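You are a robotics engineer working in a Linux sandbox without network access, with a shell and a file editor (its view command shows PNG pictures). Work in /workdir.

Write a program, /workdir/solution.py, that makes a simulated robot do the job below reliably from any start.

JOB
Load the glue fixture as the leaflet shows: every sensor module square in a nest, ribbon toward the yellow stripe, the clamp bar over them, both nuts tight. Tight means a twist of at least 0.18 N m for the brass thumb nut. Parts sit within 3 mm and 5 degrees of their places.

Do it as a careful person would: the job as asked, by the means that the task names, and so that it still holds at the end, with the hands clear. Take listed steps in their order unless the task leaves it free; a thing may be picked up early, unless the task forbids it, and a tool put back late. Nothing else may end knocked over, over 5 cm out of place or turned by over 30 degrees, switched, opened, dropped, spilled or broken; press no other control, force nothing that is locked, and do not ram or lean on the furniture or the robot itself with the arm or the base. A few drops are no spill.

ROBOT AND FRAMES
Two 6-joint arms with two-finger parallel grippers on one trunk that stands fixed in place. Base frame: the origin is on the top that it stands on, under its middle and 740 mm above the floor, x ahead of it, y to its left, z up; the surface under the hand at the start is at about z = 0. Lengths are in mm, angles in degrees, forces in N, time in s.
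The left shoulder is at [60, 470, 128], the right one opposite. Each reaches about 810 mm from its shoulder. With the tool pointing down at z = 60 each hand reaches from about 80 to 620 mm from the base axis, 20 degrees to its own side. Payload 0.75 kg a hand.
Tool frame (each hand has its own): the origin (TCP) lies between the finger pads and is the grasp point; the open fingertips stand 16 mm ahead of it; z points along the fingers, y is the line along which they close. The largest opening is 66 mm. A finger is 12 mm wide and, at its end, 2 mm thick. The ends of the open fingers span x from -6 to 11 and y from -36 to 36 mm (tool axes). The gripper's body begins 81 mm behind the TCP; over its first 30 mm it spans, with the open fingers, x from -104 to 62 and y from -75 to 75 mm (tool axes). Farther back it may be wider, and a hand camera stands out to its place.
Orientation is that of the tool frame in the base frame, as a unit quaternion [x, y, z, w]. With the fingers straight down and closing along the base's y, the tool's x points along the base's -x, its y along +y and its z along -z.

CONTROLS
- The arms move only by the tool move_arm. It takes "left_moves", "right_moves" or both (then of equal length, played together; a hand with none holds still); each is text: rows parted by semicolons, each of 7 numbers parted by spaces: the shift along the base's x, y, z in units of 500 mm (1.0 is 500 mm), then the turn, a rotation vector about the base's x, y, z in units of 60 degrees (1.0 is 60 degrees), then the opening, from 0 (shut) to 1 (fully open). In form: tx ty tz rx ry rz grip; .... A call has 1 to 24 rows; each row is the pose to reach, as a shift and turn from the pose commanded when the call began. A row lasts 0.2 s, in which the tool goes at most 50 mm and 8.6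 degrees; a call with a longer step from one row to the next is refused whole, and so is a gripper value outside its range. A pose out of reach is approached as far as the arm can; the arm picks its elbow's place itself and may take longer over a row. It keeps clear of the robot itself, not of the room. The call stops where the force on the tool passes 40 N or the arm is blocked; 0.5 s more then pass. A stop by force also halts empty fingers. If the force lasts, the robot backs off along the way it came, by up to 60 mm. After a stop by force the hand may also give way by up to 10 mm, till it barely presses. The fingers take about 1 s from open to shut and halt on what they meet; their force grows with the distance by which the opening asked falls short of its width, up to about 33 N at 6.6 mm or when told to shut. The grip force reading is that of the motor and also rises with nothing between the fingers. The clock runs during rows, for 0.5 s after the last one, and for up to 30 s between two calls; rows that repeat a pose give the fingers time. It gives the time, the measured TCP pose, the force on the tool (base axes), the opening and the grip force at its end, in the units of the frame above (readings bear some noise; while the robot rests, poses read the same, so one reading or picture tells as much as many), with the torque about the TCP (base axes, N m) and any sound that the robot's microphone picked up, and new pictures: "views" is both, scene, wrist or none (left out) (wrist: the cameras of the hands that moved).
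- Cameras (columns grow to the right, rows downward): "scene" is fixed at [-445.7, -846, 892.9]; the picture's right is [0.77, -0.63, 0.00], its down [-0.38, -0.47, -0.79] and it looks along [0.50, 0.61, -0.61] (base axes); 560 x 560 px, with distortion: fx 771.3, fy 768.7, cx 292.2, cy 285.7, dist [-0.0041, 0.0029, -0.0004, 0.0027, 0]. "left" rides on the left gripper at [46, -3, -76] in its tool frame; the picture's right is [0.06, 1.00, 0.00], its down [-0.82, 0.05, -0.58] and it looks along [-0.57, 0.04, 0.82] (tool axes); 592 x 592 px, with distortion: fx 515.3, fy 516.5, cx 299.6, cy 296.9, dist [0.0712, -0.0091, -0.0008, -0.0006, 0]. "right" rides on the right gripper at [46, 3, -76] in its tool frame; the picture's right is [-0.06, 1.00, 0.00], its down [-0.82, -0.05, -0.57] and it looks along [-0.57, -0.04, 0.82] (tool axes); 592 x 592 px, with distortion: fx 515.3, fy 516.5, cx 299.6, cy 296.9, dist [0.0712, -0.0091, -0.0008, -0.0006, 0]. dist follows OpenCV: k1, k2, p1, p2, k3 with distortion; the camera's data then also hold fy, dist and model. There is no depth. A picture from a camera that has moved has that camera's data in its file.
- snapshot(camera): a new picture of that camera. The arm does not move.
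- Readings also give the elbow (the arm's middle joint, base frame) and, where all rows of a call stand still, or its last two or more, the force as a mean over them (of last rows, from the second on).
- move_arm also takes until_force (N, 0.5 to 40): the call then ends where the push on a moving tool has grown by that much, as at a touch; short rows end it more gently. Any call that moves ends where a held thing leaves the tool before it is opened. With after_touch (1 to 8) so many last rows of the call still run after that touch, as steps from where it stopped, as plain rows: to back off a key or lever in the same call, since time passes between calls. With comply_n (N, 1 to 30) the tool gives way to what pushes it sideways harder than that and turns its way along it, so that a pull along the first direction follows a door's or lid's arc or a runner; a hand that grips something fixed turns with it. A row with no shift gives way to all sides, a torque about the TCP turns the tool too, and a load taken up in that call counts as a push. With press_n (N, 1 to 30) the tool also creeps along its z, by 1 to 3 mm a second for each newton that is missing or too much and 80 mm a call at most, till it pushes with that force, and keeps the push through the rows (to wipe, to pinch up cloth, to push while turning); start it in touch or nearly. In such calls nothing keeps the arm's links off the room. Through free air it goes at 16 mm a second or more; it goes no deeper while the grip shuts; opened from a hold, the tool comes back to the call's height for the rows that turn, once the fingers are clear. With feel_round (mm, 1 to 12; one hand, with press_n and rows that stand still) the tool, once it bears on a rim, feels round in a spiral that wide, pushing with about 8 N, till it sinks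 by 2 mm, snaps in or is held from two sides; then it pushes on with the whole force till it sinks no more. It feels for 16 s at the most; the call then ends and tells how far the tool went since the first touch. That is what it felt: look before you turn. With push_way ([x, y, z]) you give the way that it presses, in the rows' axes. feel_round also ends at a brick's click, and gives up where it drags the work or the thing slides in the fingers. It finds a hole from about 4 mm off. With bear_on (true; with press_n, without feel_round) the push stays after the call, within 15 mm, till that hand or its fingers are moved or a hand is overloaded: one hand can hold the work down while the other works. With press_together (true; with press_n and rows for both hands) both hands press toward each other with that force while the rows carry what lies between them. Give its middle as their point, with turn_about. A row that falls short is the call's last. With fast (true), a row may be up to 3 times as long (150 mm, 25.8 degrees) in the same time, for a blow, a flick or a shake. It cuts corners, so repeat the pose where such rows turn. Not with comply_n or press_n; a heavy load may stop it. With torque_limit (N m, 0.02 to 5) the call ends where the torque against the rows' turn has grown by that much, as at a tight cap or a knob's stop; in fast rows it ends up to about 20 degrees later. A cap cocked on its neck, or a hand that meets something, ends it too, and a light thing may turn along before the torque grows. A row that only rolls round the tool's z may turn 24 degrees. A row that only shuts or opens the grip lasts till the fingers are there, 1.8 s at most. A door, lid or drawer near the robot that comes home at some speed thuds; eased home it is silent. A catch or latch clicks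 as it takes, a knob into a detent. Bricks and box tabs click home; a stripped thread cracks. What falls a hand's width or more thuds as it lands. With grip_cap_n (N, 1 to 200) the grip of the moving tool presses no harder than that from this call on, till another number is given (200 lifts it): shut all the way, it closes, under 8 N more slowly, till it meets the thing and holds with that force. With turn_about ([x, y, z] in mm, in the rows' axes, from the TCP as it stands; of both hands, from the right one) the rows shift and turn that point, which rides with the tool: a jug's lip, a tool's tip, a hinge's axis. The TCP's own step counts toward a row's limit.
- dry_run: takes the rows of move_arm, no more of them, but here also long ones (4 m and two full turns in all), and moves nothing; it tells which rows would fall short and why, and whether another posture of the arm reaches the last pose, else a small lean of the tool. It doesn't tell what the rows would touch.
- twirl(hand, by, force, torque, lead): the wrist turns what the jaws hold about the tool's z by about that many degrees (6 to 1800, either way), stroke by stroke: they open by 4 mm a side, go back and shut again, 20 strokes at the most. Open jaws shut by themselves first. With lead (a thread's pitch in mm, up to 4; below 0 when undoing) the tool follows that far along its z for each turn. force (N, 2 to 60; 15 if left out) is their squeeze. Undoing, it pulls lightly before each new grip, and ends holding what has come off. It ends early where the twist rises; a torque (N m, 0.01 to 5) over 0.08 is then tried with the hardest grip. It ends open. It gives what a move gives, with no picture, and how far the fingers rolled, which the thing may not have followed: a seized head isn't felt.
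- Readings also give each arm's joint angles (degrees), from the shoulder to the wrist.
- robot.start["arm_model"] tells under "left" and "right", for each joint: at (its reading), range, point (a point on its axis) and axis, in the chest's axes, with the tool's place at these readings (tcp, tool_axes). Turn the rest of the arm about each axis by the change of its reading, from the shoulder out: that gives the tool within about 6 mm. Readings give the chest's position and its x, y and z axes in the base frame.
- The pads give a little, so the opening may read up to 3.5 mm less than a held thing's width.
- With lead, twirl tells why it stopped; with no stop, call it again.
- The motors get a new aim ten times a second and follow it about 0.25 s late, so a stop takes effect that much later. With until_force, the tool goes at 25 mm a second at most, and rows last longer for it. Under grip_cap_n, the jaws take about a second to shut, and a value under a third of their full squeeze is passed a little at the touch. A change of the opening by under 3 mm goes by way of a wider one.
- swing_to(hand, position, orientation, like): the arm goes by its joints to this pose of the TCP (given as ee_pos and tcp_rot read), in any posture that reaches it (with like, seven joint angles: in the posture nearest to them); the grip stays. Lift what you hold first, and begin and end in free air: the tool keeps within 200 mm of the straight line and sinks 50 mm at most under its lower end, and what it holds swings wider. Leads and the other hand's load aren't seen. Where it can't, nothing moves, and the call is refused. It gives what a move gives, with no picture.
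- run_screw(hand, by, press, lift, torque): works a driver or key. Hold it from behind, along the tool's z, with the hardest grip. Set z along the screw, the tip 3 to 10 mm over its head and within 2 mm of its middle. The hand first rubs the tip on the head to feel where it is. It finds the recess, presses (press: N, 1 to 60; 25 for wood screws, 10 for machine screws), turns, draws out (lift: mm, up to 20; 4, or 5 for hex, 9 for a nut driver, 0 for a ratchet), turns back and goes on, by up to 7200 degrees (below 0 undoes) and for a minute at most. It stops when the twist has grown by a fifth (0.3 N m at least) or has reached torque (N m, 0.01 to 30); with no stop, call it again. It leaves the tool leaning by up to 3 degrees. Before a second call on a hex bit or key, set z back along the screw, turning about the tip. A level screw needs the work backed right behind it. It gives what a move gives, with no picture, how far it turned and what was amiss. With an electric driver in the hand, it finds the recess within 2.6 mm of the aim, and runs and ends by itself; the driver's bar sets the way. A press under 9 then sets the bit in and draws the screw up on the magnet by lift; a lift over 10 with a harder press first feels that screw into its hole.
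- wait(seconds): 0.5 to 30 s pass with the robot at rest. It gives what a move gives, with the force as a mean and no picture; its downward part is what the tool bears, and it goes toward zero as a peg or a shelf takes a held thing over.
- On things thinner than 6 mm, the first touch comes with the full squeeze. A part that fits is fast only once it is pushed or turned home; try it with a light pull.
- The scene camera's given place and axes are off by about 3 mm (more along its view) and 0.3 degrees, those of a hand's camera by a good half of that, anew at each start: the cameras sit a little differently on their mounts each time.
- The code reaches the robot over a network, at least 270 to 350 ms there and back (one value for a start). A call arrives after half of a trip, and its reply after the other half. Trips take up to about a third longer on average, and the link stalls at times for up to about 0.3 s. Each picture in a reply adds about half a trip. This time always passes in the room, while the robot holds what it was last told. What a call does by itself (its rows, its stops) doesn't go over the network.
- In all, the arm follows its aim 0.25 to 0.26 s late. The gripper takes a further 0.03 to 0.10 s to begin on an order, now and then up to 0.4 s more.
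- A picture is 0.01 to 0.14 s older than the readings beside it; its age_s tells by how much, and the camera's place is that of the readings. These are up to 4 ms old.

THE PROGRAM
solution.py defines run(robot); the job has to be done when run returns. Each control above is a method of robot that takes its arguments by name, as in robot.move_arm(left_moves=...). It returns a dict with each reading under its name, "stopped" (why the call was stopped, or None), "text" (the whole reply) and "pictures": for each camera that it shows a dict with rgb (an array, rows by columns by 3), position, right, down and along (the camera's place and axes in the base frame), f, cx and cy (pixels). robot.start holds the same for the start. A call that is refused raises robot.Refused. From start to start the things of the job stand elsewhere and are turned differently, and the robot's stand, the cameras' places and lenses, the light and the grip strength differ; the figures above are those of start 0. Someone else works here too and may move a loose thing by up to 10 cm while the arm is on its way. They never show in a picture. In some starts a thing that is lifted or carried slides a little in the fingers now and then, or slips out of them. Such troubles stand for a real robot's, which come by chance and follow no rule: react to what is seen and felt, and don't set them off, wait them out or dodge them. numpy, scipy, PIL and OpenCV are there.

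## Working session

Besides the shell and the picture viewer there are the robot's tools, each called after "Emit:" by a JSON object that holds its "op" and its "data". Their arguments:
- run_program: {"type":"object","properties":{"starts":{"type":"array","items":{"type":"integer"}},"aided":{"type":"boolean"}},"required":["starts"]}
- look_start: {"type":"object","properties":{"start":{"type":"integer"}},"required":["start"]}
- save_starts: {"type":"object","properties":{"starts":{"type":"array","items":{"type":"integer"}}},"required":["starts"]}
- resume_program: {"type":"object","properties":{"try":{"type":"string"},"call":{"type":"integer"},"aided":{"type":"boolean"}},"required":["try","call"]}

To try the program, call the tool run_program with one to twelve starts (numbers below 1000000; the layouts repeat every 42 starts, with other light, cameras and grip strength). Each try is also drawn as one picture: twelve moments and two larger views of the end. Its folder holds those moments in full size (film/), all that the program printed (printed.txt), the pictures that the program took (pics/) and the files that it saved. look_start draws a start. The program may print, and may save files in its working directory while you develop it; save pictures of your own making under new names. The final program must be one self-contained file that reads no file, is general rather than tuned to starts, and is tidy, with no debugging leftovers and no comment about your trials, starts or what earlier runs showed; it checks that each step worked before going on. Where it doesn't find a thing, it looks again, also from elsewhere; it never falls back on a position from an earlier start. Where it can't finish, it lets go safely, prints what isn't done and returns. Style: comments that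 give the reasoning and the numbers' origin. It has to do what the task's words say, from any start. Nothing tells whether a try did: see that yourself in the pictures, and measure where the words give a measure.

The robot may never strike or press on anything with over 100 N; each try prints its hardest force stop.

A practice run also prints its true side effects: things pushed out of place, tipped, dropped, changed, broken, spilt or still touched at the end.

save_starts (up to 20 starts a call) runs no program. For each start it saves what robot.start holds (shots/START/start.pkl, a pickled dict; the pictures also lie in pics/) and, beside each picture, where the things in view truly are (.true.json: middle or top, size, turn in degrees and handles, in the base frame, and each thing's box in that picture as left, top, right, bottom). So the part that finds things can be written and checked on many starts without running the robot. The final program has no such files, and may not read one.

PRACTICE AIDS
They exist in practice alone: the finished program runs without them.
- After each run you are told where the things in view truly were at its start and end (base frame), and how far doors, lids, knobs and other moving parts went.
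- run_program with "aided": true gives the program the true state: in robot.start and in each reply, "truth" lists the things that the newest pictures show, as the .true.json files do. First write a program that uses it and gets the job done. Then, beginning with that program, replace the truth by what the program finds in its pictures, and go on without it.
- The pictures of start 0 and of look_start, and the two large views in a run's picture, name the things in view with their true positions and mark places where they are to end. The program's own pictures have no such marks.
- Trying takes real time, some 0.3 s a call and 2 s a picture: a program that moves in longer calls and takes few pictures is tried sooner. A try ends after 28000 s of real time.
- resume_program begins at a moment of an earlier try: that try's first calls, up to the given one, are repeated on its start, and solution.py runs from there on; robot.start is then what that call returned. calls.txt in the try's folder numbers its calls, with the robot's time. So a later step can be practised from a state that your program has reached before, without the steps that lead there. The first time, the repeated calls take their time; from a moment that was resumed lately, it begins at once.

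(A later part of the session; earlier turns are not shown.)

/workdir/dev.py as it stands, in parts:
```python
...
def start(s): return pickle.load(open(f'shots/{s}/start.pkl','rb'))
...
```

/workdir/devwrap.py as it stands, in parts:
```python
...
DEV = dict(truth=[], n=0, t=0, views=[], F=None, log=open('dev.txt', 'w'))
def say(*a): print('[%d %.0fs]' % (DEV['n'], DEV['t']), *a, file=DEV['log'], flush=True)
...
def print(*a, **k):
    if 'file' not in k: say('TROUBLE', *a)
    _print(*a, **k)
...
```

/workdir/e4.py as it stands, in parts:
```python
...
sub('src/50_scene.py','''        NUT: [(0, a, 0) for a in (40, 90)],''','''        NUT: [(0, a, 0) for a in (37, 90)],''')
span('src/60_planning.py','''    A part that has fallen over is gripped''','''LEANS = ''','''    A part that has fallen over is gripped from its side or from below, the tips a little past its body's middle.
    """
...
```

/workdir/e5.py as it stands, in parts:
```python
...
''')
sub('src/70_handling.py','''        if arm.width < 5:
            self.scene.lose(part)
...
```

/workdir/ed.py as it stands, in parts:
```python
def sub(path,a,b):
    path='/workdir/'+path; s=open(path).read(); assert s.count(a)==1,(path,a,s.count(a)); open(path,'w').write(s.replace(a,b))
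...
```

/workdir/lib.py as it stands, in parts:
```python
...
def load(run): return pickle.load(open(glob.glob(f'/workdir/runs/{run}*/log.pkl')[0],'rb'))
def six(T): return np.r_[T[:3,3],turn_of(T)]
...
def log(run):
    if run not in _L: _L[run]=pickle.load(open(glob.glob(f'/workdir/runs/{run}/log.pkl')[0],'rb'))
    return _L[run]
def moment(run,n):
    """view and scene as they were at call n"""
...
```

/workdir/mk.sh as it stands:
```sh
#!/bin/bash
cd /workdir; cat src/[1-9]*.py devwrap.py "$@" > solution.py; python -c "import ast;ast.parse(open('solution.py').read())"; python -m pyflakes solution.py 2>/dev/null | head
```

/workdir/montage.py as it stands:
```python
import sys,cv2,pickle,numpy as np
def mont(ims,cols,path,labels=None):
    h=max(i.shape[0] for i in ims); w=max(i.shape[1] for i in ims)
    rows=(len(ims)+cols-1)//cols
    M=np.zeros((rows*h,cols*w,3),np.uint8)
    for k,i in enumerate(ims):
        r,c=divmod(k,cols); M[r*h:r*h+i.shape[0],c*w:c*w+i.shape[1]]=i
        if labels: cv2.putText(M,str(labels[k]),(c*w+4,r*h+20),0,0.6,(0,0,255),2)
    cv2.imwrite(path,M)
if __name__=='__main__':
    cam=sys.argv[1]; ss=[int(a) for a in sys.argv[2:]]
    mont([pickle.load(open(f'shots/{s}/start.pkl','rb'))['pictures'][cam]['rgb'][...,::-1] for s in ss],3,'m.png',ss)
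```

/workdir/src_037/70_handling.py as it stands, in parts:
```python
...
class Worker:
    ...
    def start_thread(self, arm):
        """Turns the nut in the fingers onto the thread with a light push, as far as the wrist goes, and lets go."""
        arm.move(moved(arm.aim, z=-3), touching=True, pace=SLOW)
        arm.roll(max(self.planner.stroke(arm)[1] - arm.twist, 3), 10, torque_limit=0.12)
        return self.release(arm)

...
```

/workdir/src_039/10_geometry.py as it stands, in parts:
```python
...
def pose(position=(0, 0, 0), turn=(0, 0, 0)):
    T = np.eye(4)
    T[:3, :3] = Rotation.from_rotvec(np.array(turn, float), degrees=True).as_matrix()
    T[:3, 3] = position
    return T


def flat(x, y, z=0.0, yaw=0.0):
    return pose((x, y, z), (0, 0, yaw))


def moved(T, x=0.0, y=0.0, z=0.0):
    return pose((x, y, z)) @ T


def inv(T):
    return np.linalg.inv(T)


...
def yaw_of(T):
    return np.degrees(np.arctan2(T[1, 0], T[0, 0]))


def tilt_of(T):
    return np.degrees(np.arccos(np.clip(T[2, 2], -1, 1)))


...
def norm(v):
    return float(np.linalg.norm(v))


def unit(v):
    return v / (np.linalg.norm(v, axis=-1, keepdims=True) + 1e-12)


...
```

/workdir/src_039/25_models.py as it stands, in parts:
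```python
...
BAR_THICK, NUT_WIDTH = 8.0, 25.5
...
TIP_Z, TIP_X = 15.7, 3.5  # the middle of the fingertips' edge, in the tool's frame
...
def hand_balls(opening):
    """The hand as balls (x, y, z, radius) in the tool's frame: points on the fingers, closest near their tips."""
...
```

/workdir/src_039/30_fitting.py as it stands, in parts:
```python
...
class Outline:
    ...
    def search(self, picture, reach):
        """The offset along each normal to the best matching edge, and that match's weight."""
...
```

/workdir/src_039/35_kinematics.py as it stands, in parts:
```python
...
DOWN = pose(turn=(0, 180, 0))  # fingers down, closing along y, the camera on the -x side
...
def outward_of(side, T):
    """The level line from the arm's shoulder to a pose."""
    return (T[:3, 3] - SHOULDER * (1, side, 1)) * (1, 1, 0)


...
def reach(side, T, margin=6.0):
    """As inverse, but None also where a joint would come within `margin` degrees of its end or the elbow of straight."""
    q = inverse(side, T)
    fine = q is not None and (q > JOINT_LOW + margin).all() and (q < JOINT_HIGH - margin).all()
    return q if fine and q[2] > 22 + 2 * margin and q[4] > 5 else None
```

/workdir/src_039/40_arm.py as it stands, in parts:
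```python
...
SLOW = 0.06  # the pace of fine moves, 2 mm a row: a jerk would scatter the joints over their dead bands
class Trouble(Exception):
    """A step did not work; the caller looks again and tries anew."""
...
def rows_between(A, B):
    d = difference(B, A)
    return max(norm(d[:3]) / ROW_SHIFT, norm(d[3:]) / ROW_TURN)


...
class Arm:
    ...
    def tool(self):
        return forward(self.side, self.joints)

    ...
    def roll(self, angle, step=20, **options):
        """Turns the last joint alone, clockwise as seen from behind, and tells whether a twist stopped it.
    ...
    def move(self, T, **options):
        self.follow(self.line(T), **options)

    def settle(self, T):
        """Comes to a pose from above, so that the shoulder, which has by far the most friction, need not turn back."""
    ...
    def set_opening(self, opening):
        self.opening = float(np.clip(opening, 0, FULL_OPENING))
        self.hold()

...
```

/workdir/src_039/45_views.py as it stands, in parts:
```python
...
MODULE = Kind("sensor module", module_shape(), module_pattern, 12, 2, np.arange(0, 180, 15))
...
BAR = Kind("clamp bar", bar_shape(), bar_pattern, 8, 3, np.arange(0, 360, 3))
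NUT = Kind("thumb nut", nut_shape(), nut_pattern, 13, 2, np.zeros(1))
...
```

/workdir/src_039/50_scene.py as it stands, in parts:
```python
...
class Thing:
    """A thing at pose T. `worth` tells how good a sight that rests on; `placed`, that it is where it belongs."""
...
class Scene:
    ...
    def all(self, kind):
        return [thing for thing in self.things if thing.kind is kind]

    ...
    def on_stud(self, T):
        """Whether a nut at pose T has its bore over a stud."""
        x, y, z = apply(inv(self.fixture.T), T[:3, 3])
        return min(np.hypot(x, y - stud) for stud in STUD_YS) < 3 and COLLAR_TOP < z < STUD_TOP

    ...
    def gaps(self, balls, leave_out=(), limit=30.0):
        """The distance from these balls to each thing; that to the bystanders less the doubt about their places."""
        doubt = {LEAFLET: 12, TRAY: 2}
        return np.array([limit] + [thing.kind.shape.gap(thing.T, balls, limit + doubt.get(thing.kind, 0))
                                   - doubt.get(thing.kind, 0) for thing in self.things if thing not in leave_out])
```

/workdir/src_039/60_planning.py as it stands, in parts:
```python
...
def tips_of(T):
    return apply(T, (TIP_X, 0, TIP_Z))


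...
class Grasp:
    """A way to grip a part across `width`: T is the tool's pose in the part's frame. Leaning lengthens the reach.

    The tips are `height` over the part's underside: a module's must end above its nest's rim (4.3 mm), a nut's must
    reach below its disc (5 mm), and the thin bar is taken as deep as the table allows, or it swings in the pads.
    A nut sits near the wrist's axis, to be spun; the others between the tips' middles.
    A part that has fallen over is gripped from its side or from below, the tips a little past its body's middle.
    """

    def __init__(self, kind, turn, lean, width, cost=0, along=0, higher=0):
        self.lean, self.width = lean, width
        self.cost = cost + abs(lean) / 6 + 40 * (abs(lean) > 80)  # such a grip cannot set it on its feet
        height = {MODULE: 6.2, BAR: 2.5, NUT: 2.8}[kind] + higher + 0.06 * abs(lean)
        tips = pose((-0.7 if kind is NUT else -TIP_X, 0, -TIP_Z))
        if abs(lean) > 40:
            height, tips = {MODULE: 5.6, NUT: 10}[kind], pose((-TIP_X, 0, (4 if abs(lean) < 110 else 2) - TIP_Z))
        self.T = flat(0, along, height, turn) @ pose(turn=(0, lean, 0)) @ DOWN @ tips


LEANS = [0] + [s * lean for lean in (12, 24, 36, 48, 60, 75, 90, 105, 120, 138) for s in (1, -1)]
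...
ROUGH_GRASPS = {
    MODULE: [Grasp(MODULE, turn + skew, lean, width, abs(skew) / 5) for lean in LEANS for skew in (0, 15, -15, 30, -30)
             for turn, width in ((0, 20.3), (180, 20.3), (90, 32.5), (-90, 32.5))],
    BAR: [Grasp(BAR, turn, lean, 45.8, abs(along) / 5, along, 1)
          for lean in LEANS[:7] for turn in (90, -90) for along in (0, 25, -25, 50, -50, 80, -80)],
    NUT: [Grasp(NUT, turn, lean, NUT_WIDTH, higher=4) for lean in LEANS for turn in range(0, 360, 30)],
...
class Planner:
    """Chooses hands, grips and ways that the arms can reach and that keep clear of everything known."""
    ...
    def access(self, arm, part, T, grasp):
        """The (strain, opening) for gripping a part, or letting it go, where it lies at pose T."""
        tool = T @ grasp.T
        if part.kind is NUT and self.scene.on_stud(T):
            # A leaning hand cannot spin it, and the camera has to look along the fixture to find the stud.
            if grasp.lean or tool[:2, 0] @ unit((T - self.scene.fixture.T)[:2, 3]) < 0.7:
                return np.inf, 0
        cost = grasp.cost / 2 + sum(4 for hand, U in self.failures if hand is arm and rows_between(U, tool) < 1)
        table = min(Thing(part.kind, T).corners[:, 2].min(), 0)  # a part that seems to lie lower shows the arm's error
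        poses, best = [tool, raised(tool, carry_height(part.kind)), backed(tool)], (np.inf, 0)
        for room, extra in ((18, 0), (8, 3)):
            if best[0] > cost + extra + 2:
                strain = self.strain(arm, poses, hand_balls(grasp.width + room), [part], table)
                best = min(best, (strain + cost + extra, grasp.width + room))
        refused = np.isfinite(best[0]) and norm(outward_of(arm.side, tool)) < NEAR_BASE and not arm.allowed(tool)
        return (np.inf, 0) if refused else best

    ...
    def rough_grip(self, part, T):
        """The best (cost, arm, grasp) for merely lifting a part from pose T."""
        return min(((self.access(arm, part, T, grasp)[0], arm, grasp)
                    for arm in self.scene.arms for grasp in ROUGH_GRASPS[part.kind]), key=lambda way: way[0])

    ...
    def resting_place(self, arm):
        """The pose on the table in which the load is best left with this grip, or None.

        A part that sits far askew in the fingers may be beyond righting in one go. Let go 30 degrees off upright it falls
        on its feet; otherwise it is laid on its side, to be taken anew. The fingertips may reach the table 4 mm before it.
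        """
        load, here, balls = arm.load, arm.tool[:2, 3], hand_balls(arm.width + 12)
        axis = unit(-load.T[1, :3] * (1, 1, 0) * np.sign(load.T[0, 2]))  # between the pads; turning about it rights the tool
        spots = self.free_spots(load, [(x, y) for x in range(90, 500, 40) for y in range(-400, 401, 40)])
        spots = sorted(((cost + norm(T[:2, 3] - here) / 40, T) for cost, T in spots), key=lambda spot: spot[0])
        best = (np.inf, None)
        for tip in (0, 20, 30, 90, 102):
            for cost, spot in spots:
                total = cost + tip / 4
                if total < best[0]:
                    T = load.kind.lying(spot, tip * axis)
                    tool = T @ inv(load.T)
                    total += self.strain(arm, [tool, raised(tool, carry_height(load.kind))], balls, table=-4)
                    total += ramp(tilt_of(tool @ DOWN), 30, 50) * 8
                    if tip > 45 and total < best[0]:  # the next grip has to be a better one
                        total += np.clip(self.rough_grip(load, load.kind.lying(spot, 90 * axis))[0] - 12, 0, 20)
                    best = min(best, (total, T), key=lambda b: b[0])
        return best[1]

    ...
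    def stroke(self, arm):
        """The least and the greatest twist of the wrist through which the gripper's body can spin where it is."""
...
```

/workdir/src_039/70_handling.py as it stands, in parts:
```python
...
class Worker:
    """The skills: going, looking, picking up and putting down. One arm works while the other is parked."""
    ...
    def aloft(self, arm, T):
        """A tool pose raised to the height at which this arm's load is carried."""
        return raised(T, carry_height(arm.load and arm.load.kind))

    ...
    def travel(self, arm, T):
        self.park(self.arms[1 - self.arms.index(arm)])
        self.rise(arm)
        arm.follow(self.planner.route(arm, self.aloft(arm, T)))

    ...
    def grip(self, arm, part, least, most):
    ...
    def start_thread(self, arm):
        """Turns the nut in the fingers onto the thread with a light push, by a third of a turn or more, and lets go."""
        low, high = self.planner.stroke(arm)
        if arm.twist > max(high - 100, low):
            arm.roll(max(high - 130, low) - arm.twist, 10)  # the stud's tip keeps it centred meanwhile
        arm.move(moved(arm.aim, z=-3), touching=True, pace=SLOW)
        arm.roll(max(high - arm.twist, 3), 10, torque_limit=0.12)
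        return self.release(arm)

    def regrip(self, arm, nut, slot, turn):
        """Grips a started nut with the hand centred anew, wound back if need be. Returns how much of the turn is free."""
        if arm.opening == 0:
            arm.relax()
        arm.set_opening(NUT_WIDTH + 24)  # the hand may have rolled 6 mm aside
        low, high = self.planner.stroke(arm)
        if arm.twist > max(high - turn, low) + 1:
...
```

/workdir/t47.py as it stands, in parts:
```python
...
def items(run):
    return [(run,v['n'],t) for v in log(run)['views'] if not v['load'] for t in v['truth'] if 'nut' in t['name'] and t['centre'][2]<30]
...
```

```bash
cd /workdir && cat t28.py; python t28.py 040_start81 346 362; python t28.py 040_start25 313 319;  python t28.py 040_start33 298 303; python t28.py 040_start66 366 376; python t28.py 040_start37 396 407
```

```text
from lib import *
import sys
L=log(sys.argv[1])
for n,h,rows,t,j,p,st,F in L['calls']:
    if int(sys.argv[2])<=n<=int(sys.argv[3]): print(n,h,len(rows),t,(rows[-1,:6]*np.repeat((500,60),3)).round(1),np.array(p),np.array(F),bool(st))
346 right 5 671.7 [ 1.1  1.   0.1  0.3 -0.3 -0.3] [256.   77.   54.2] [ -5.9 -13.3  -1.8] False
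347 right 1 673.0 [ 0.  0.  0.  0. -0.  0.] [256.   77.4  54.3] [-0.1  1.2  2.6] False
348 right 16 679.4 [   0.     0.     0.    10.7    8.2 -159.2] [256.6  78.7  53.9] [1.5 5.2 0.8] False
349 right 16 683.4 [   0.     0.     0.    10.7    8.2 -159.2] [256.5  77.2  53.6] [ -4.7 -13.9  -0.2] False
350 right 3 684.9 [ 0.2  0.8  0.4  0.3 -0.4  0.2] [256.5  77.2  53.6] [-2.  -6.1 -0.1] False
351 right 1 686.4 [ 0.  0.  0.  0.  0. -0.] [257.3  77.4  54.1] [-2.  -5.7 -1.2] False
352 right 16 690.3 [  0.    0.    0.  -23.6 -17.9 318.5] [207.4  90.9  51.3] [-9.   5.2  1.7] False
353 right 22 695.5 [ 2.3 -0.6  1.3 -0.8  0.6  4.3] [215.3  92.   59.8] [-6.4  6.8  5.1] False
354 right 16 699.7 [ 42.3 -13.4  19.9   1.2  -1.2  -5.2] [299.7  64.4  73.5] [ -4.4 -11.   -2.2] False
355 right 14 703.3 [-46.9  13.6 -15.7  -0.9   1.8   3.9] [280.4  71.6  69. ] [ 9.   8.8 11.7] False
356 right 11 706.3 [-24.1   4.  -25.1  -2.7   1.5   2.6] [276.8  73.4  69. ] [  4.1 -14.3  19.7] False
357 right 9 709.0 [-19.1   6.2  10.7   1.3  -0.    1. ] [242.8  80.3  55.4] [ 6.  -1.   4.9] False
358 right 3 710.5 [ 1.9 -0.5 -7.  -0.6  0.1 -0. ] [242.8  79.7  52.3] [ 4.9 -4.3 10.8] False
359 right 12 713.7 [ 7.  -0.6  0.5 -0.1 -2.  -0.6] [242.3  80.4  51.6] [ 3.  -0.6 12.7] False
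360 right 11 716.7 [ 6.4 -0.7  0.6 -0.2 -1.8 -0.4] [242.2  80.8  51.2] [ -1.5 -10.9   9.6] False
361 right 1 722.5 [ 0.  0.  0. -0. -0. -0.] [247.8  77.8  51.3] [  0.6 -11.3  11.6] False
362 right 1 723.7 [ 0.  0.  0. -0. -0. -0.] [242.6  81.2  51.3] [  0.6 -10.1   8.2] False
313 right 1 598.5 [ 0.  0.  0.  0. -0.  0.] [212.6  18.3  64.1] [-0.5  1.3  2.5] False
314 right 4 600.6 [-0.  0. -3. -0.  0.  0.] [211.7  17.8  61.3] [0.4 1.5 6.3] False
315 right 1 601.7 [ 0.  0.  0.  0. -0. -0.] [211.7  17.8  61.3] [0.  3.  6.5] False
316 right 11 604.9 [  0.    0.    0.   -6.4   0.1 100.9] [192.3  20.1  59.7] [-1.5 -3.8  0.2] True
317 right 1 605.9 [ 0.  0.  0. -0. -0.  0.] [192.4  20.1  59.8] [-1.  -3.1 -1.1] False
318 right 1 607.1 [ 0.  0.  0. -0. -0.  0.] [192.2  20.3  59.8] [-0.6 -3.5 -0.8] False
319 right 5 609.0 [ 1.2  4.5 44.4  2.7 -0.7 -0.3] [193.6  23.3  90.8] [-0.3  0.6 -5. ] False
298 right 1 646.6 [ 0.  0.  0.  0. -0.  0.] [210.4  18.9  63.6] [-1.  -4.5  4.8] False
299 right 3 648.7 [ 0.   0.  -1.7  0.   0.   0. ] [210.4  18.9  63.6] [-0.3  2.8  9.8] False
300 right 1 649.8 [ 0.  0.  0. -0. -0.  0.] [210.4  18.9  63.6] [0.1 2.  9.9] False
301 right 11 653.0 [  0.    0.    0.   -3.6  -2.3 102.9] [190.1  21.3  61.3] [-0.9 -1.7 -1.6] True
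302 right 1 654.1 [ 0.  0.  0.  0. -0. -0.] [190.1  21.2  61.3] [-0.1 -3.  -0.5] False
303 right 1 655.4 [ 0.  0.  0.  0. -0. -0.] [189.9  21.2  61.3] [0.3 3.5 0.1] False
366 right 4 681.2 [-0.8  0.6 -0.1  0.2  0.2 -0. ] [166.1  71.7  65.4] [-0.3  2.6 -0.3] False
367 right 1 682.2 [ 0.  0.  0.  0. -0. -0.] [166.1  71.8  65.4] [0.8 1.9 0.9] False
368 right 3 684.2 [ 1.4 -0.1  0.5 -0.  -0.1  0. ] [166.1  71.9  65.5] [-1.6 -7.8 -2.5] False
369 right 5 686.1 [-1.2 -1.1 -0.1 -0.3  0.3 -0. ] [164.9  70.9  65.8] [-1.4 -8.8 -2.5] False
370 right 5 688.0 [ 1.3  0.7  0.1  0.2 -0.4  0.2] [165.3  71.1  66.3] [-1.5 -9.4 -2.5] False
371 right 1 689.1 [ 0.  0.  0.  0. -0. -0.] [165.4  71.1  66.4] [-1.7 -9.3 -2. ] False
372 right 10 692.1 [ -0.2  -1.2 -16.1  -1.    0.2   0.1] [164.5  71.9  61.2] [-0.4 -1.8 -2.9] True
373 right 1 693.2 [ 0.  0.  0. -0.  0.  0.] [164.5  71.9  61.2] [ 0.4 -1.8 -3.1] False
374 right 3 694.7 [ 0.5  3.1 15.6  1.8 -0.3  0. ] [164.5  72.4  62. ] [ 1.4  6.9 -3.6] False
375 right 1 695.9 [ 0.  0.  0.  0.  0. -0.] [164.8  72.9  65. ] [ 2.6  9.  -1.2] False
376 right 4 697.6 [ 0.2  1.1 30.4  1.4 -0.3 -0.2] [165.3  75.3  93.9] [-0.1  1.  -5.1] False
396 right 1 782.3 [ 0.  0.  0.  0.  0. -0.] [254.   78.3  52.6] [-2.5 -8.1 -0.5] False
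397 right 16 788.6 [   0.     0.     0.     7.3   11.3 -159.1] [253.6  76.9  52.4] [ -5.3 -13.2  -0.2] True
398 right 3 790.0 [ 1.1  3.1 16.9  1.8 -0.6 -0. ] [253.6  76.9  53. ] [ 2.8  6.  -0.2] False
399 right 1 791.4 [ 0.  0.  0.  0.  0. -0.] [253.9  78.4  56.9] [-0.4 -1.2 -3.4] False
400 right 3 792.8 [ 0.3  1.4  3.9  0.6 -0.1 -0. ] [253.9  79.1  58.6] [ 0.6  0.3 -2.9] False
401 right 5 794.6 [ 0.5 -1.9 -0.1 -0.6 -0.1 -0. ] [254.   79.3  61.9] [ 6.  18.   1.4] False
402 right 1 796.1 [ 0.  0.  0.  0. -0. -0.] [253.8  78.5  64.1] [ 5.4 13.5  2.1] False
403 right 2 797.3 [ 0.   0.   0.   0.1  0.2 -3. ] [253.8  78.7  64.2] [-0.5  0.7 -0.2] False
404 right 2 798.5 [ 0.   0.   0.   0.1  0.2 -3. ] [253.8  78.6  65.1] [0.8 5.3 0.2] False
405 right 2 799.5 [ 0.   0.   0.   0.1  0.2 -3. ] [255.2  78.6  67.8] [-1.6 -3.3 -1.5] True
406 right 1 800.7 [ 0.  0.  0.  0. -0. -0.] [255.7  78.4  67.8] [-1.8 -4.5 -1.3] False
407 right 4 802.3 [ 0.8  2.2 18.4  0.7 -0.2 -0.1] [256.3  79.9  86.3] [ -3.7 -11.5  -2.6] False
```

```bash
cd /workdir && cat src/35_kinematics.py; sed -n '350,354p' runs/040_start81/calls.txt | cut -c1-600
```

```text
# ---------------------------------------------------------------- kinematics
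# Joints: waist, shoulder, elbow, forearm roll, wrist pitch, wrist roll. Lengths and ranges are those of
# robot.start["arm_model"]. `side` is +1 for the left arm and -1 for the right, its mirror image.
SHOULDER = np.array([60.0, 470.0, 128.0])
UPPER_ARM, FOREARM, HAND = (59.55, 0.0, 300.0), 300.0, 200.0
JOINT_LOW = np.array([-175, -104, 2, -175, -105, -175.0])
JOINT_HIGH = np.array([175, 70, 178, 175, 126, 175.0])
DOWN = pose(turn=(0, 180, 0))  # fingers down, closing along y, the camera on the -x side
FLANGE = pose(turn=(0, 90, 0))  # from the wrist's axes to the tool's


def about(axis, angle, shift=(0, 0, 0)):
    c, s = np.cos(np.radians(angle)), np.sin(np.radians(angle))
    i, j = (axis + 1) % 3, (axis + 2) % 3
    T = np.eye(4)
    T[i, i], T[i, j], T[j, i], T[j, j] = c, -s, s, c
    T[:3, 3] = shift
    return T


def elbow_frame(side, q):
    return about(2, -side * q[0], SHOULDER * (1, side, 1)) @ about(1, q[1]) @ about(1, q[2] - 90, UPPER_ARM)


def forward(side, q):
    wrist = about(0, -side * q[3], (FOREARM, 0, 0)) @ about(1, q[4]) @ about(0, -side * q[5])
    return elbow_frame(side, q) @ wrist @ about(1, 90, (HAND, 0, 0))


def inverse(side, T):
    """The joint angles (elbow up, wrist bent down) for a tool pose, or None where the arm is too short."""
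    x, y, z = T[:3, 3] - HAND * T[:3, 2] - SHOULDER * (1, side, 1)
    upper, bend = norm(UPPER_ARM), np.degrees(np.arctan2(UPPER_ARM[0], UPPER_ARM[2]))
    cosine = (x * x + y * y + z * z - upper ** 2 - FOREARM ** 2) / (2 * upper * FOREARM)
    if abs(cosine) >= 1:
        return None
    fold = np.arccos(cosine)
    lean = np.arctan2(np.hypot(x, y), z) - np.arctan2(FOREARM * np.sin(fold), upper + FOREARM * cosine)
    q = [-side * np.degrees(np.arctan2(y, x)), np.degrees(lean) - bend, np.degrees(fold) + bend]
    R = elbow_frame(side, q)[:3, :3].T @ T[:3, :3] @ FLANGE[:3, :3].T
    a, b, c = np.degrees([np.arctan2(R[1, 0], -R[2, 0]), np.arccos(np.clip(R[0, 0], -1, 1)),
                          np.arctan2(R[0, 1], R[0, 2])])
    return np.array(q + [-side * a, b, -side * c])


def outward_of(side, T):
    """The level line from the arm's shoulder to a pose."""
    return (T[:3, 3] - SHOULDER * (1, side, 1)) * (1, 1, 0)


def difference(A, B):
    """Shift and turn, in base axes, from pose B to pose A."""
    return np.r_[A[:3, 3] - B[:3, 3], turn_of(A @ inv(B))]


def jacobian(side, q, frame=np.eye(4)):
    """How a frame on the tool shifts and turns per degree of each joint."""
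    here = forward(side, q) @ frame
    return np.stack([difference(forward(side, q + step) @ frame, here) / 0.01 for step in 0.01 * np.eye(6)], 1)


def reach(side, T, margin=6.0):
    """As inverse, but None also where a joint would come within `margin` degrees of its end or the elbow of straight."""
    q = inverse(side, T)
    fine = q is not None and (q > JOINT_LOW + margin).all() and (q < JOINT_HIGH - margin).all()
    return q if fine and q[2] > 22 + 2 * margin and q[4] > 5 else None
350 684.9 s move_arm
351 686.4 s move_arm
352 690.3 s move_arm
353 695.5 s move_arm
354 699.7 s move_arm
```

```bash
cd /workdir && cat show.sh; grep -h "stopped:" runs/0[34]*/dev.txt | sed 's/^\[[^]]*\] //; s/row [0-9]*/row N/; s/(\(left\|right\) hand)//; s/at [0-9]* N/at N/' | sort | uniq -c | sort -rn | head; cat > t52.py <<'E'
from lib import *
import os
# what happens to the hand after each torque stop
for r in sorted(os.listdir('runs')):
    if r[:3] in('034','035','039','040') and os.path.exists(f'runs/{r}/log.pkl'):
        C=pickle.load(open(f'runs/{r}/log.pkl','rb'))['calls']
        for i,c in enumerate(C):
            if c[6] and 'torque' in c[6]:
                row=int(c[6].split('row ')[1].split()[0])
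                q=np.array(c[4])
                print(r,c[0],c[1][0],'row %d/%d'%(row,len(c[2])),'reach %d'%norm(outward_of(1 if c[1]=='left' else -1,pose(c[5]))),'dz',[round(C[i+k][5][2]-C[i-1][5][2],1) for k in range(0,5) if i+k<len(C)],'cmd',round(C[i+1][2][-1,2]*500,1),'measured' in c[6])
E
python t52.py | awk '{print}' | sort -k7 -n | tail -40
```

```text
#!/bin/bash
# show.sh RUN FROM TO [exclude-regex]: log lines between two call numbers
awk -v a=$2 -v b=$3 '{n=substr($1,2)+0} n>=a && n<=b' runs/$1/dev.txt | grep -v "${4:-XXXX}" | sed -E 's/ +/ /g; s/\[ /[/g; s/ \]/]/g; s/sensor module/mod/; s/thumb nut/nut/; s/clamp bar/bar/; s/; the commanded pose is now the measured one//' | cut -c1-${W:-150}
     63 move_arm stopped: stopped in row N : the torque grew by the amount asked; the commanded pose is now the measured one
     17 move_arm stopped: stopped in row N : the force on the tool passed its limit at N (the readings are from after the stop); the commanded pose is now the measured one
     14 move_arm stopped: stopped in row N : the held thing left the tool; the commanded pose is now the measured one
034_start7 461 l row 3/16 reach 364 dz [-0.5, -0.4, 0.0, 4.9, 5.1] cmd 7.1 True
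040_start79 625 r row 9/17 reach 366 dz [-0.1, 0.0, 0.4, 6.0, 6.6] cmd 7.0 True
035_start26 488 r row 7/17 reach 367 dz [-0.2, -0.1, 0.1, 7.7, 5.2] cmd 7.1 True
040_start37 588 r row 4/17 reach 367 dz [-0.1, 0.0, 0.5, 0.6, 0.4] cmd 7.1 True
039_start39 485 r row 7/17 reach 368 dz [-0.4, -0.4, -0.1, 4.1, 2.3] cmd 7.1 True
040_start81 522 r row 8/16 reach 368 dz [0.0, 0.1, 0.5, 0.9, 3.5] cmd 7.2 True
034_start21 399 l row 15/16 reach 378 dz [-0.4, -0.4, -0.4, 1.0, 1.2] cmd 7.6 True
035_start31 383 l row 13/16 reach 378 dz [-0.3, -0.2, 0.7, 1.6, 2.1] cmd 7.6 True
035_start32 332 l row 14/16 reach 380 dz [-0.7, -0.6, -0.7, -0.4, 0.7] cmd 7.8 True
035_start32 444 r row 10/16 reach 381 dz [0.0, -0.1, -0.1, 0.9, 1.3] cmd 7.8 True
034_start21 525 r row 9/16 reach 383 dz [-0.3, -0.3, 0.2, 0.8, 1.3] cmd 7.8 True
035_start31 547 r row 9/17 reach 384 dz [-0.2, -0.2, 0.0, 0.5, 0.7] cmd 7.8 True
040_start66 459 l row 15/16 reach 409 dz [-0.1, -0.1, 1.2, 1.8, 3.5] cmd 8.9 True
039_start37 866 l row 12/16 reach 441 dz [-0.5, -0.5, 1.1, 1.8, 3.0] cmd 10.2 True
040_start37 433 l row 2/16 reach 441 dz [0.1, 0.1, 0.4, 0.8, 2.5] cmd 10.3 True
040_start37 419 l row 3/13 reach 442 dz [-1.0, -1.0, -1.0, -0.9, 12.1] cmd 10.3 True
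034_start7 671 r row 9/16 reach 444 dz [-0.1, -0.1, -0.1, 0.2, 0.5] cmd 10.4 True
039_start40 485 r row 9/17 reach 445 dz [0.0, 0.0, 1.0, 1.5, 1.7] cmd 10.3 True
040_start81 403 l row 3/17 reach 445 dz [0.0, 0.0, 0.0, 0.3, 2.4] cmd 10.4 True
039_start29 350 r row 7/16 reach 448 dz [0.1, 0.2, 2.3, 8.2, 5.4] cmd 10.4 True
039_start41 417 r row 9/16 reach 450 dz [-0.2, -0.2, 0.7, 1.1, 0.4] cmd 10.5 True
040_start83 477 r row 8/16 reach 450 dz [-0.3, -0.2, 1.7, 2.0, 6.8] cmd 10.5 True
039_start34 510 l row 15/16 reach 452 dz [-0.2, -0.1, 0.9, 1.9, 3.1] cmd 10.5 True
039_start38 481 r row 9/17 reach 453 dz [-0.4, -0.4, 2.0, 1.9, 2.7] cmd 10.7 True
039_start35 511 r row 10/16 reach 457 dz [-0.1, 0.0, 0.9, 0.9, 5.7] cmd 10.7 True
040_start25 398 l row 6/16 reach 471 dz [0.1, 0.1, 2.6, 2.3, 6.8] cmd 11.5 True
040_start33 390 l row 5/16 reach 475 dz [0.0, 0.1, 1.5, 2.4, 4.1] cmd 11.7 True
035_start27 549 r row 9/16 reach 476 dz [-0.2, -0.2, 2.6, 2.8, 9.4] cmd 11.7 True
034_start18 461 r row 9/17 reach 481 dz [0.4, 0.5, 2.1, 2.4, 4.8] cmd 11.9 True
035_start25 407 r row 8/17 reach 510 dz [-0.1, -0.6, 0.5, 2.0, 3.7] cmd 13.4 True
035_start33 423 r row 8/17 reach 510 dz [0.3, 0.3, 2.0, 13.9, 5.6] cmd 13.3 True
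034_start23 357 r row 9/16 reach 524 dz [0.0, 0.2, 3.0, 3.2, 10.0] cmd 14.0 True
034_start12 435 r row 10/16 reach 532 dz [-0.2, -0.3, -0.3, 2.0, 3.0] cmd 14.8 True
039_start24 537 r row 11/16 reach 552 dz [-0.2, -0.3, 4.5, 4.9, 11.3] cmd 15.5 True
034_start19 343 r row 11/16 reach 558 dz [-0.2, -0.1, 0.4, 5.0, 6.1] cmd 15.8 True
034_start20 460 r row 9/16 reach 563 dz [0.1, 0.2, 1.6, 2.5, 14.6] cmd 16.2 True
035_start26 368 r row 13/16 reach 579 dz [-0.1, -0.1, 3.0, 3.8, 8.7] cmd 16.9 True
040_start37 397 r row 16/16 reach 580 dz [-0.2, 0.4, 4.3, 6.0, 9.3] cmd 16.9 True
040_start79 403 r row 10/16 reach 581 dz [-0.1, 0.0, 1.4, 7.8, 7.3] cmd 16.9 True
039_start39 371 r row 9/16 reach 582 dz [-0.2, 0.3, 2.5, 9.1, 7.5] cmd 17.0 True
```

```bash
cd /workdir && cat > t53.py <<'E'
import glob,re,collections
import numpy as np
S=collections.defaultdict(list)
for f in sorted(glob.glob('runs/0[34]*/dev.txt')):
    if f[5:8] not in ('034','035','039','040'): continue
    arm=None;cur=None
    for l in open(f):
        if 'PICK' in l or 'END' in l or 'FETCH' in l:
            cur=None
            if 'PICK' in l: arm=l.split('PICK ')[1].split()[0]; kind=l.split('PICK ')[1].split('[')[0]
        if 'INSERT' in l and 'nut' in kind:
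            y=float(l.split('INSERT [')[1].split()[1]); q=l.split(' q ')[1]
            cur=dict(run=f[5:16],tr=[],z=[],w=[]); S[(arm,y>0)].append(cur)
        if cur is not None:
            if 'TROUBLE' in l: cur['tr'].append(l.split('anew:')[-1].strip()[:70])
            m=re.search(r'roll (\d+) 0.08 .*tips \[(.*?)\]',l)
            if m: cur['z'].append(float(m.group(2).split()[2]))
            if 'WRUNG' in l: cur['w'].append(l.split()[3])
for k,v in S.items():
    z=np.concatenate([c['z'] for c in v]); print(k,len(v),'with trouble',sum(bool(c['tr']) for c in v),'tips z pct',np.percentile(z,[0,5,50,95,100]))
    for c in v:
        if c['tr']: print('    ',c['run'],c['tr'][:2])
E
python t53.py
```

```text
('left', True) 15 with trouble 3 tips z pct [39.    39.255 40.6   41.745 42.5  ]
     034_start7/ ['the left arm was stopped (stopped in row 9 (left hand): the force on t']
     039_start41 ['the left arm was stopped (stopped in row 12 (left hand): the held thin']
     039_start41 ['the fingers did not shut on the thumb nut as they should', 'the fingers did not shut on the thumb nut as they should']
('right', False) 29 with trouble 0 tips z pct [38.7 39.5 41.  42.3 43. ]
('right', True) 17 with trouble 7 tips z pct [36.6  38.46 40.7  42.8  43.9 ]
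     039_start37 ['the fingers did not shut on the thumb nut as they should', 'the fingers did not shut on the thumb nut as they should']
     039_start37 ['the right arm was stopped (stopped in row 8 (right hand): the held thi', 'a thumb nut is nowhere to be seen']
     040_start25 ['the right arm was stopped (stopped in row 10 (right hand): the held th']
     040_start33 ['the right arm was stopped (stopped in row 10 (right hand): the held th']
     040_start37 ['the right arm was stopped (stopped in row 1 (right hand): the held thi']
     040_start66 ['the right arm was stopped (stopped in row 9 (right hand): the force on']
     040_start81 ['the fingers did not shut on the thumb nut as they should']
```

```bash
cd /workdir && grep -h -A3 SCREW runs/0{34,35,39,40}*/dev.txt | grep "0.12" | awk '{print $4}' | sort -n | tr '\n' ' '; cat > e6.py <<'E'
from ed import *
P='src/60_planning.py'; H='src/70_handling.py'
sub(P,'''    A part that has fallen over is gripped from its side or from below, the tips a little past its body's middle.
    """

    def __init__(self, kind, turn, lean, width, cost=0, along=0, higher=0):''','''    A part that has fallen over is gripped from its side or from below, the tips a little past its body's middle.
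    A bar that leans on its edge is pinched from corner to corner, the tips 4 mm past the farther one.
    """

    def __init__(self, kind, turn, lean, width, cost=0, along=0, higher=0, roll=0):''')
sub(P,'''        self.T = flat(0, along, height, turn) @ pose(turn=(0, lean, 0)) @ DOWN @ tips
''','''        if roll:
            height, tips = BAR_THICK / 2, pose((-TIP_X, 0, 10 - TIP_Z))
        self.T = flat(0, along, height, turn) @ pose(turn=(roll, 0, 0)) @ pose(turn=(0, lean, 0)) @ DOWN @ tips
''')
sub(P,'''    BAR: [Grasp(BAR, turn, lean, 45.8, abs(along) / 5, along, 1)
          for lean in LEANS[:7] for turn in (90, -90) for along in (0, 25, -25, 50, -50, 80, -80)],''',
'''    BAR: [Grasp(BAR, turn, lean, 45.8, abs(along) / 5 + abs(roll), along, 1, roll) for roll in (0, 25, -25)
          for lean in LEANS[:7] for turn in (90, -90) for along in (0, 25, -25, 50, -50, 80, -80)],''')
sub(P,'''        tool = T @ grasp.T
        if part.kind is NUT and self.scene.on_stud(T):
            # A leaning hand cannot spin it, and the camera has to look along the fixture to find the stud.
            if grasp.lean or tool[:2, 0] @ unit((T - self.scene.fixture.T)[:2, 3]) < 0.7:
                return np.inf, 0
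        cost = grasp.cost / 2 + sum(4 for hand, U in self.failures if hand is arm and rows_between(U, tool) < 1)
''','''        tool = T @ grasp.T
        cost = grasp.cost / 2 + sum(4 for hand, U in self.failures if hand is arm and rows_between(U, tool) < 1)
        if part.kind is NUT and self.scene.on_stud(T):
            # A leaning hand cannot spin it, and the camera has to look along the fixture to find the stud.
            end = unit((T - self.scene.fixture.T)[:2, 3])
            if grasp.lean or tool[:2, 0] @ end < 0.7:
                return np.inf, 0
            # At the far end an arm is stretched and soft, and its wrist has little turn left to start the thread.
            cost += 30 * (arm.side * end[1] < 0)
''')
sub(P,'''        axis = unit(-load.T[1, :3] * (1, 1, 0) * np.sign(load.T[0, 2]))  # between the pads; turning about it rights the tool
''','''        axis = unit(np.cross(load.T[2, :3], (0, 0, -1)))  # tipping the part about this axis rights the tool
''')
sub(H,'''        """Turns the nut in the fingers onto the thread with a light push, by a third of a turn or more, and lets go."""
        low, high = self.planner.stroke(arm)
        if arm.twist > max(high - 100, low):
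            arm.roll(max(high - 130, low) - arm.twist, 10)  # the stud's tip keeps it centred meanwhile
        arm.move(moved(arm.aim, z=-3), touching=True, pace=SLOW)
        arm.roll(max(high - arm.twist, 3), 10, torque_limit=0.12)
''','''        """Turns the nut in the fingers onto the thread with a light push, as far as the wrist goes, and lets go."""
        arm.move(moved(arm.aim, z=-3), touching=True, pace=SLOW)
        arm.roll(max(self.planner.stroke(arm)[1] - arm.twist, 3), 10, torque_limit=0.12)
''')
sub(H,'''        low, high = self.planner.stroke(arm)
        if arm.twist > max(high - turn, low) + 1:
            arm.roll(low - arm.twist)
        # With the tips 5 mm over the bar, the pads span the nut's disc all the way down.
        x, y, z = (self.scene.fixture.T @ slot)[:3, 3]
        arm.settle(flat(x, y, z + 5 + TIP_Z, yaw_of(arm.tool @ DOWN)) @ DOWN)
        self.grip(arm, nut, NUT_WIDTH, NUT_WIDTH)
''','''        low, high = self.planner.stroke(arm)
        if arm.twist > max(high - turn, low) + 1:
            if tips_of(arm.tool)[2] < slot[2, 3] + 2.5:  # a tip that caught on the bar would drag the hand round it
                arm.move(moved(arm.tool, z=6), pace=2 * SLOW)
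            arm.roll(low - arm.twist)
        # With the tips 6 mm over the bar, the pads span the nut's disc all the way down.
        x, y, z = (self.scene.fixture.T @ slot)[:3, 3]
        for _ in range(3):
            arm.settle(flat(x, y, z + 6 + TIP_Z, yaw_of(arm.tool @ DOWN)) @ DOWN)
            if abs(tips_of(arm.tool)[2] - z - 6) < 3:
                break
        self.grip(arm, nut, NUT_WIDTH, NUT_WIDTH)
''')
E
python e6.py; cat > t54.py <<'E'
from lib import *
class A:
    def __init__(s,name): s.name=name; s.side=1 if name=='left' else -1; s.load=None; s.width=45
    def allowed(s,T): return True
V,S=moment('040_start41',213); S.arms=[A('left'),A('right')]; P=Planner(S)
bar=S.all(BAR)[0]; print(six(bar.T))
t0=time.time(); c,arm,g=P.rough_grip(bar,bar.T); print(c,arm.name,six(g.T),g.lean,tilt_of(bar.T@g.T@DOWN),time.time()-t0, tips_of(bar.T@g.T))
S.things.remove(bar); arm.load=Thing(BAR,inv(g.T)); arm.tool=bar.T@g.T
t0=time.time(); T=P.resting_place(arm); print(six(T),tilt_of(T),tilt_of(T@g.T@DOWN),time.time()-t0)
# old and new axis agree for leaning grips
for kind in (MODULE,NUT):
    worst=0
    for g in ROUGH_GRASPS[kind]:
        if g.lean:
            L=inv(g.T); a=unit(-L[1,:3]*(1,1,0)*np.sign(L[0,2])); b=unit(np.cross(L[2,:3],(0,0,-1))); worst=max(worst,norm(a-b))
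    print(kind.name,worst)
E
python t54.py
```

```text
[ 16 24 24 26 27 28 28 29 30 37 109 120 122 123 124 127 127 127 129 129 129 129 130 130 133 134 134 135 141 141 148 150 154 156 171 176 176 180 180 183 183 183 184 184 185 186 187 188 188 188 189 191 192 192 193 193 193 194 195 195 197 199 209 [310.64 -12.75  34.15 -14.82  54.2   43.97]
14.111385727344677 left [ -2.66  -2.24   9.71 111.07 106.02  12.66] -12 29.385150307268667 0.17838692665100098 [310.45 -14.77  27.75]
[368.78  40.62  26.94   9.04  17.84  -0.33] 19.99999999995679 7.562974063668658 2.0992777347564697
sensor module 3.80994224845064e-12
thumb nut 3.80994224845064e-12
```

```bash
cd /workdir && cat > leaner.py <<'E'

# lay the bar on its edge across the fixture once
import random
_insert0 = Worker.insert
def insert(s, arm, slot):
    if arm.load.kind is BAR and not DEV.get('leant'):
        DEV['leant'] = 1; random.seed(str(s.robot.start['left_ee_pos']))
        for _ in range(200):
            yaw, roll, y = random.choice((1, -1)) * random.uniform(40, 75), random.choice((1, -1)) * random.uniform(50, 62), random.choice((-50, 0, 50))
            T = s.scene.fixture.T @ flat(0, y, 62, yaw) @ flat(0, random.choice((1, -1)) * random.uniform(30, 70)) @ pose(turn=(0, roll, 0))
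            tool = T @ inv(arm.load.T); qs = [reach(arm.side, U) for U in (tool, s.aloft(arm, tool))]
            if all(q is not None for q in qs) and abs(qs[0][3]) < 80 and s.planner.gaps(arm, qs[0], hand_balls(60)).min() > 6 and qs[0][2] > 50:
                s.travel(arm, tool); arm.move(tool, pace=0.4)
                say('DROP bar', six(inv(s.scene.fixture.T) @ T))
                arm.load = None; arm.set_opening(66); s.scene.lost.append(tips_of(arm.tool)); s.scene.upset = True
                arm.move(arm.tool @ pose((0, 0, -25)), pace=0.4)
                raise Trouble('dropped on purpose')
    return _insert0(s, arm, slot)
Worker.insert = insert
E
./mk.sh leaner.py
```

```text
(no output)
```

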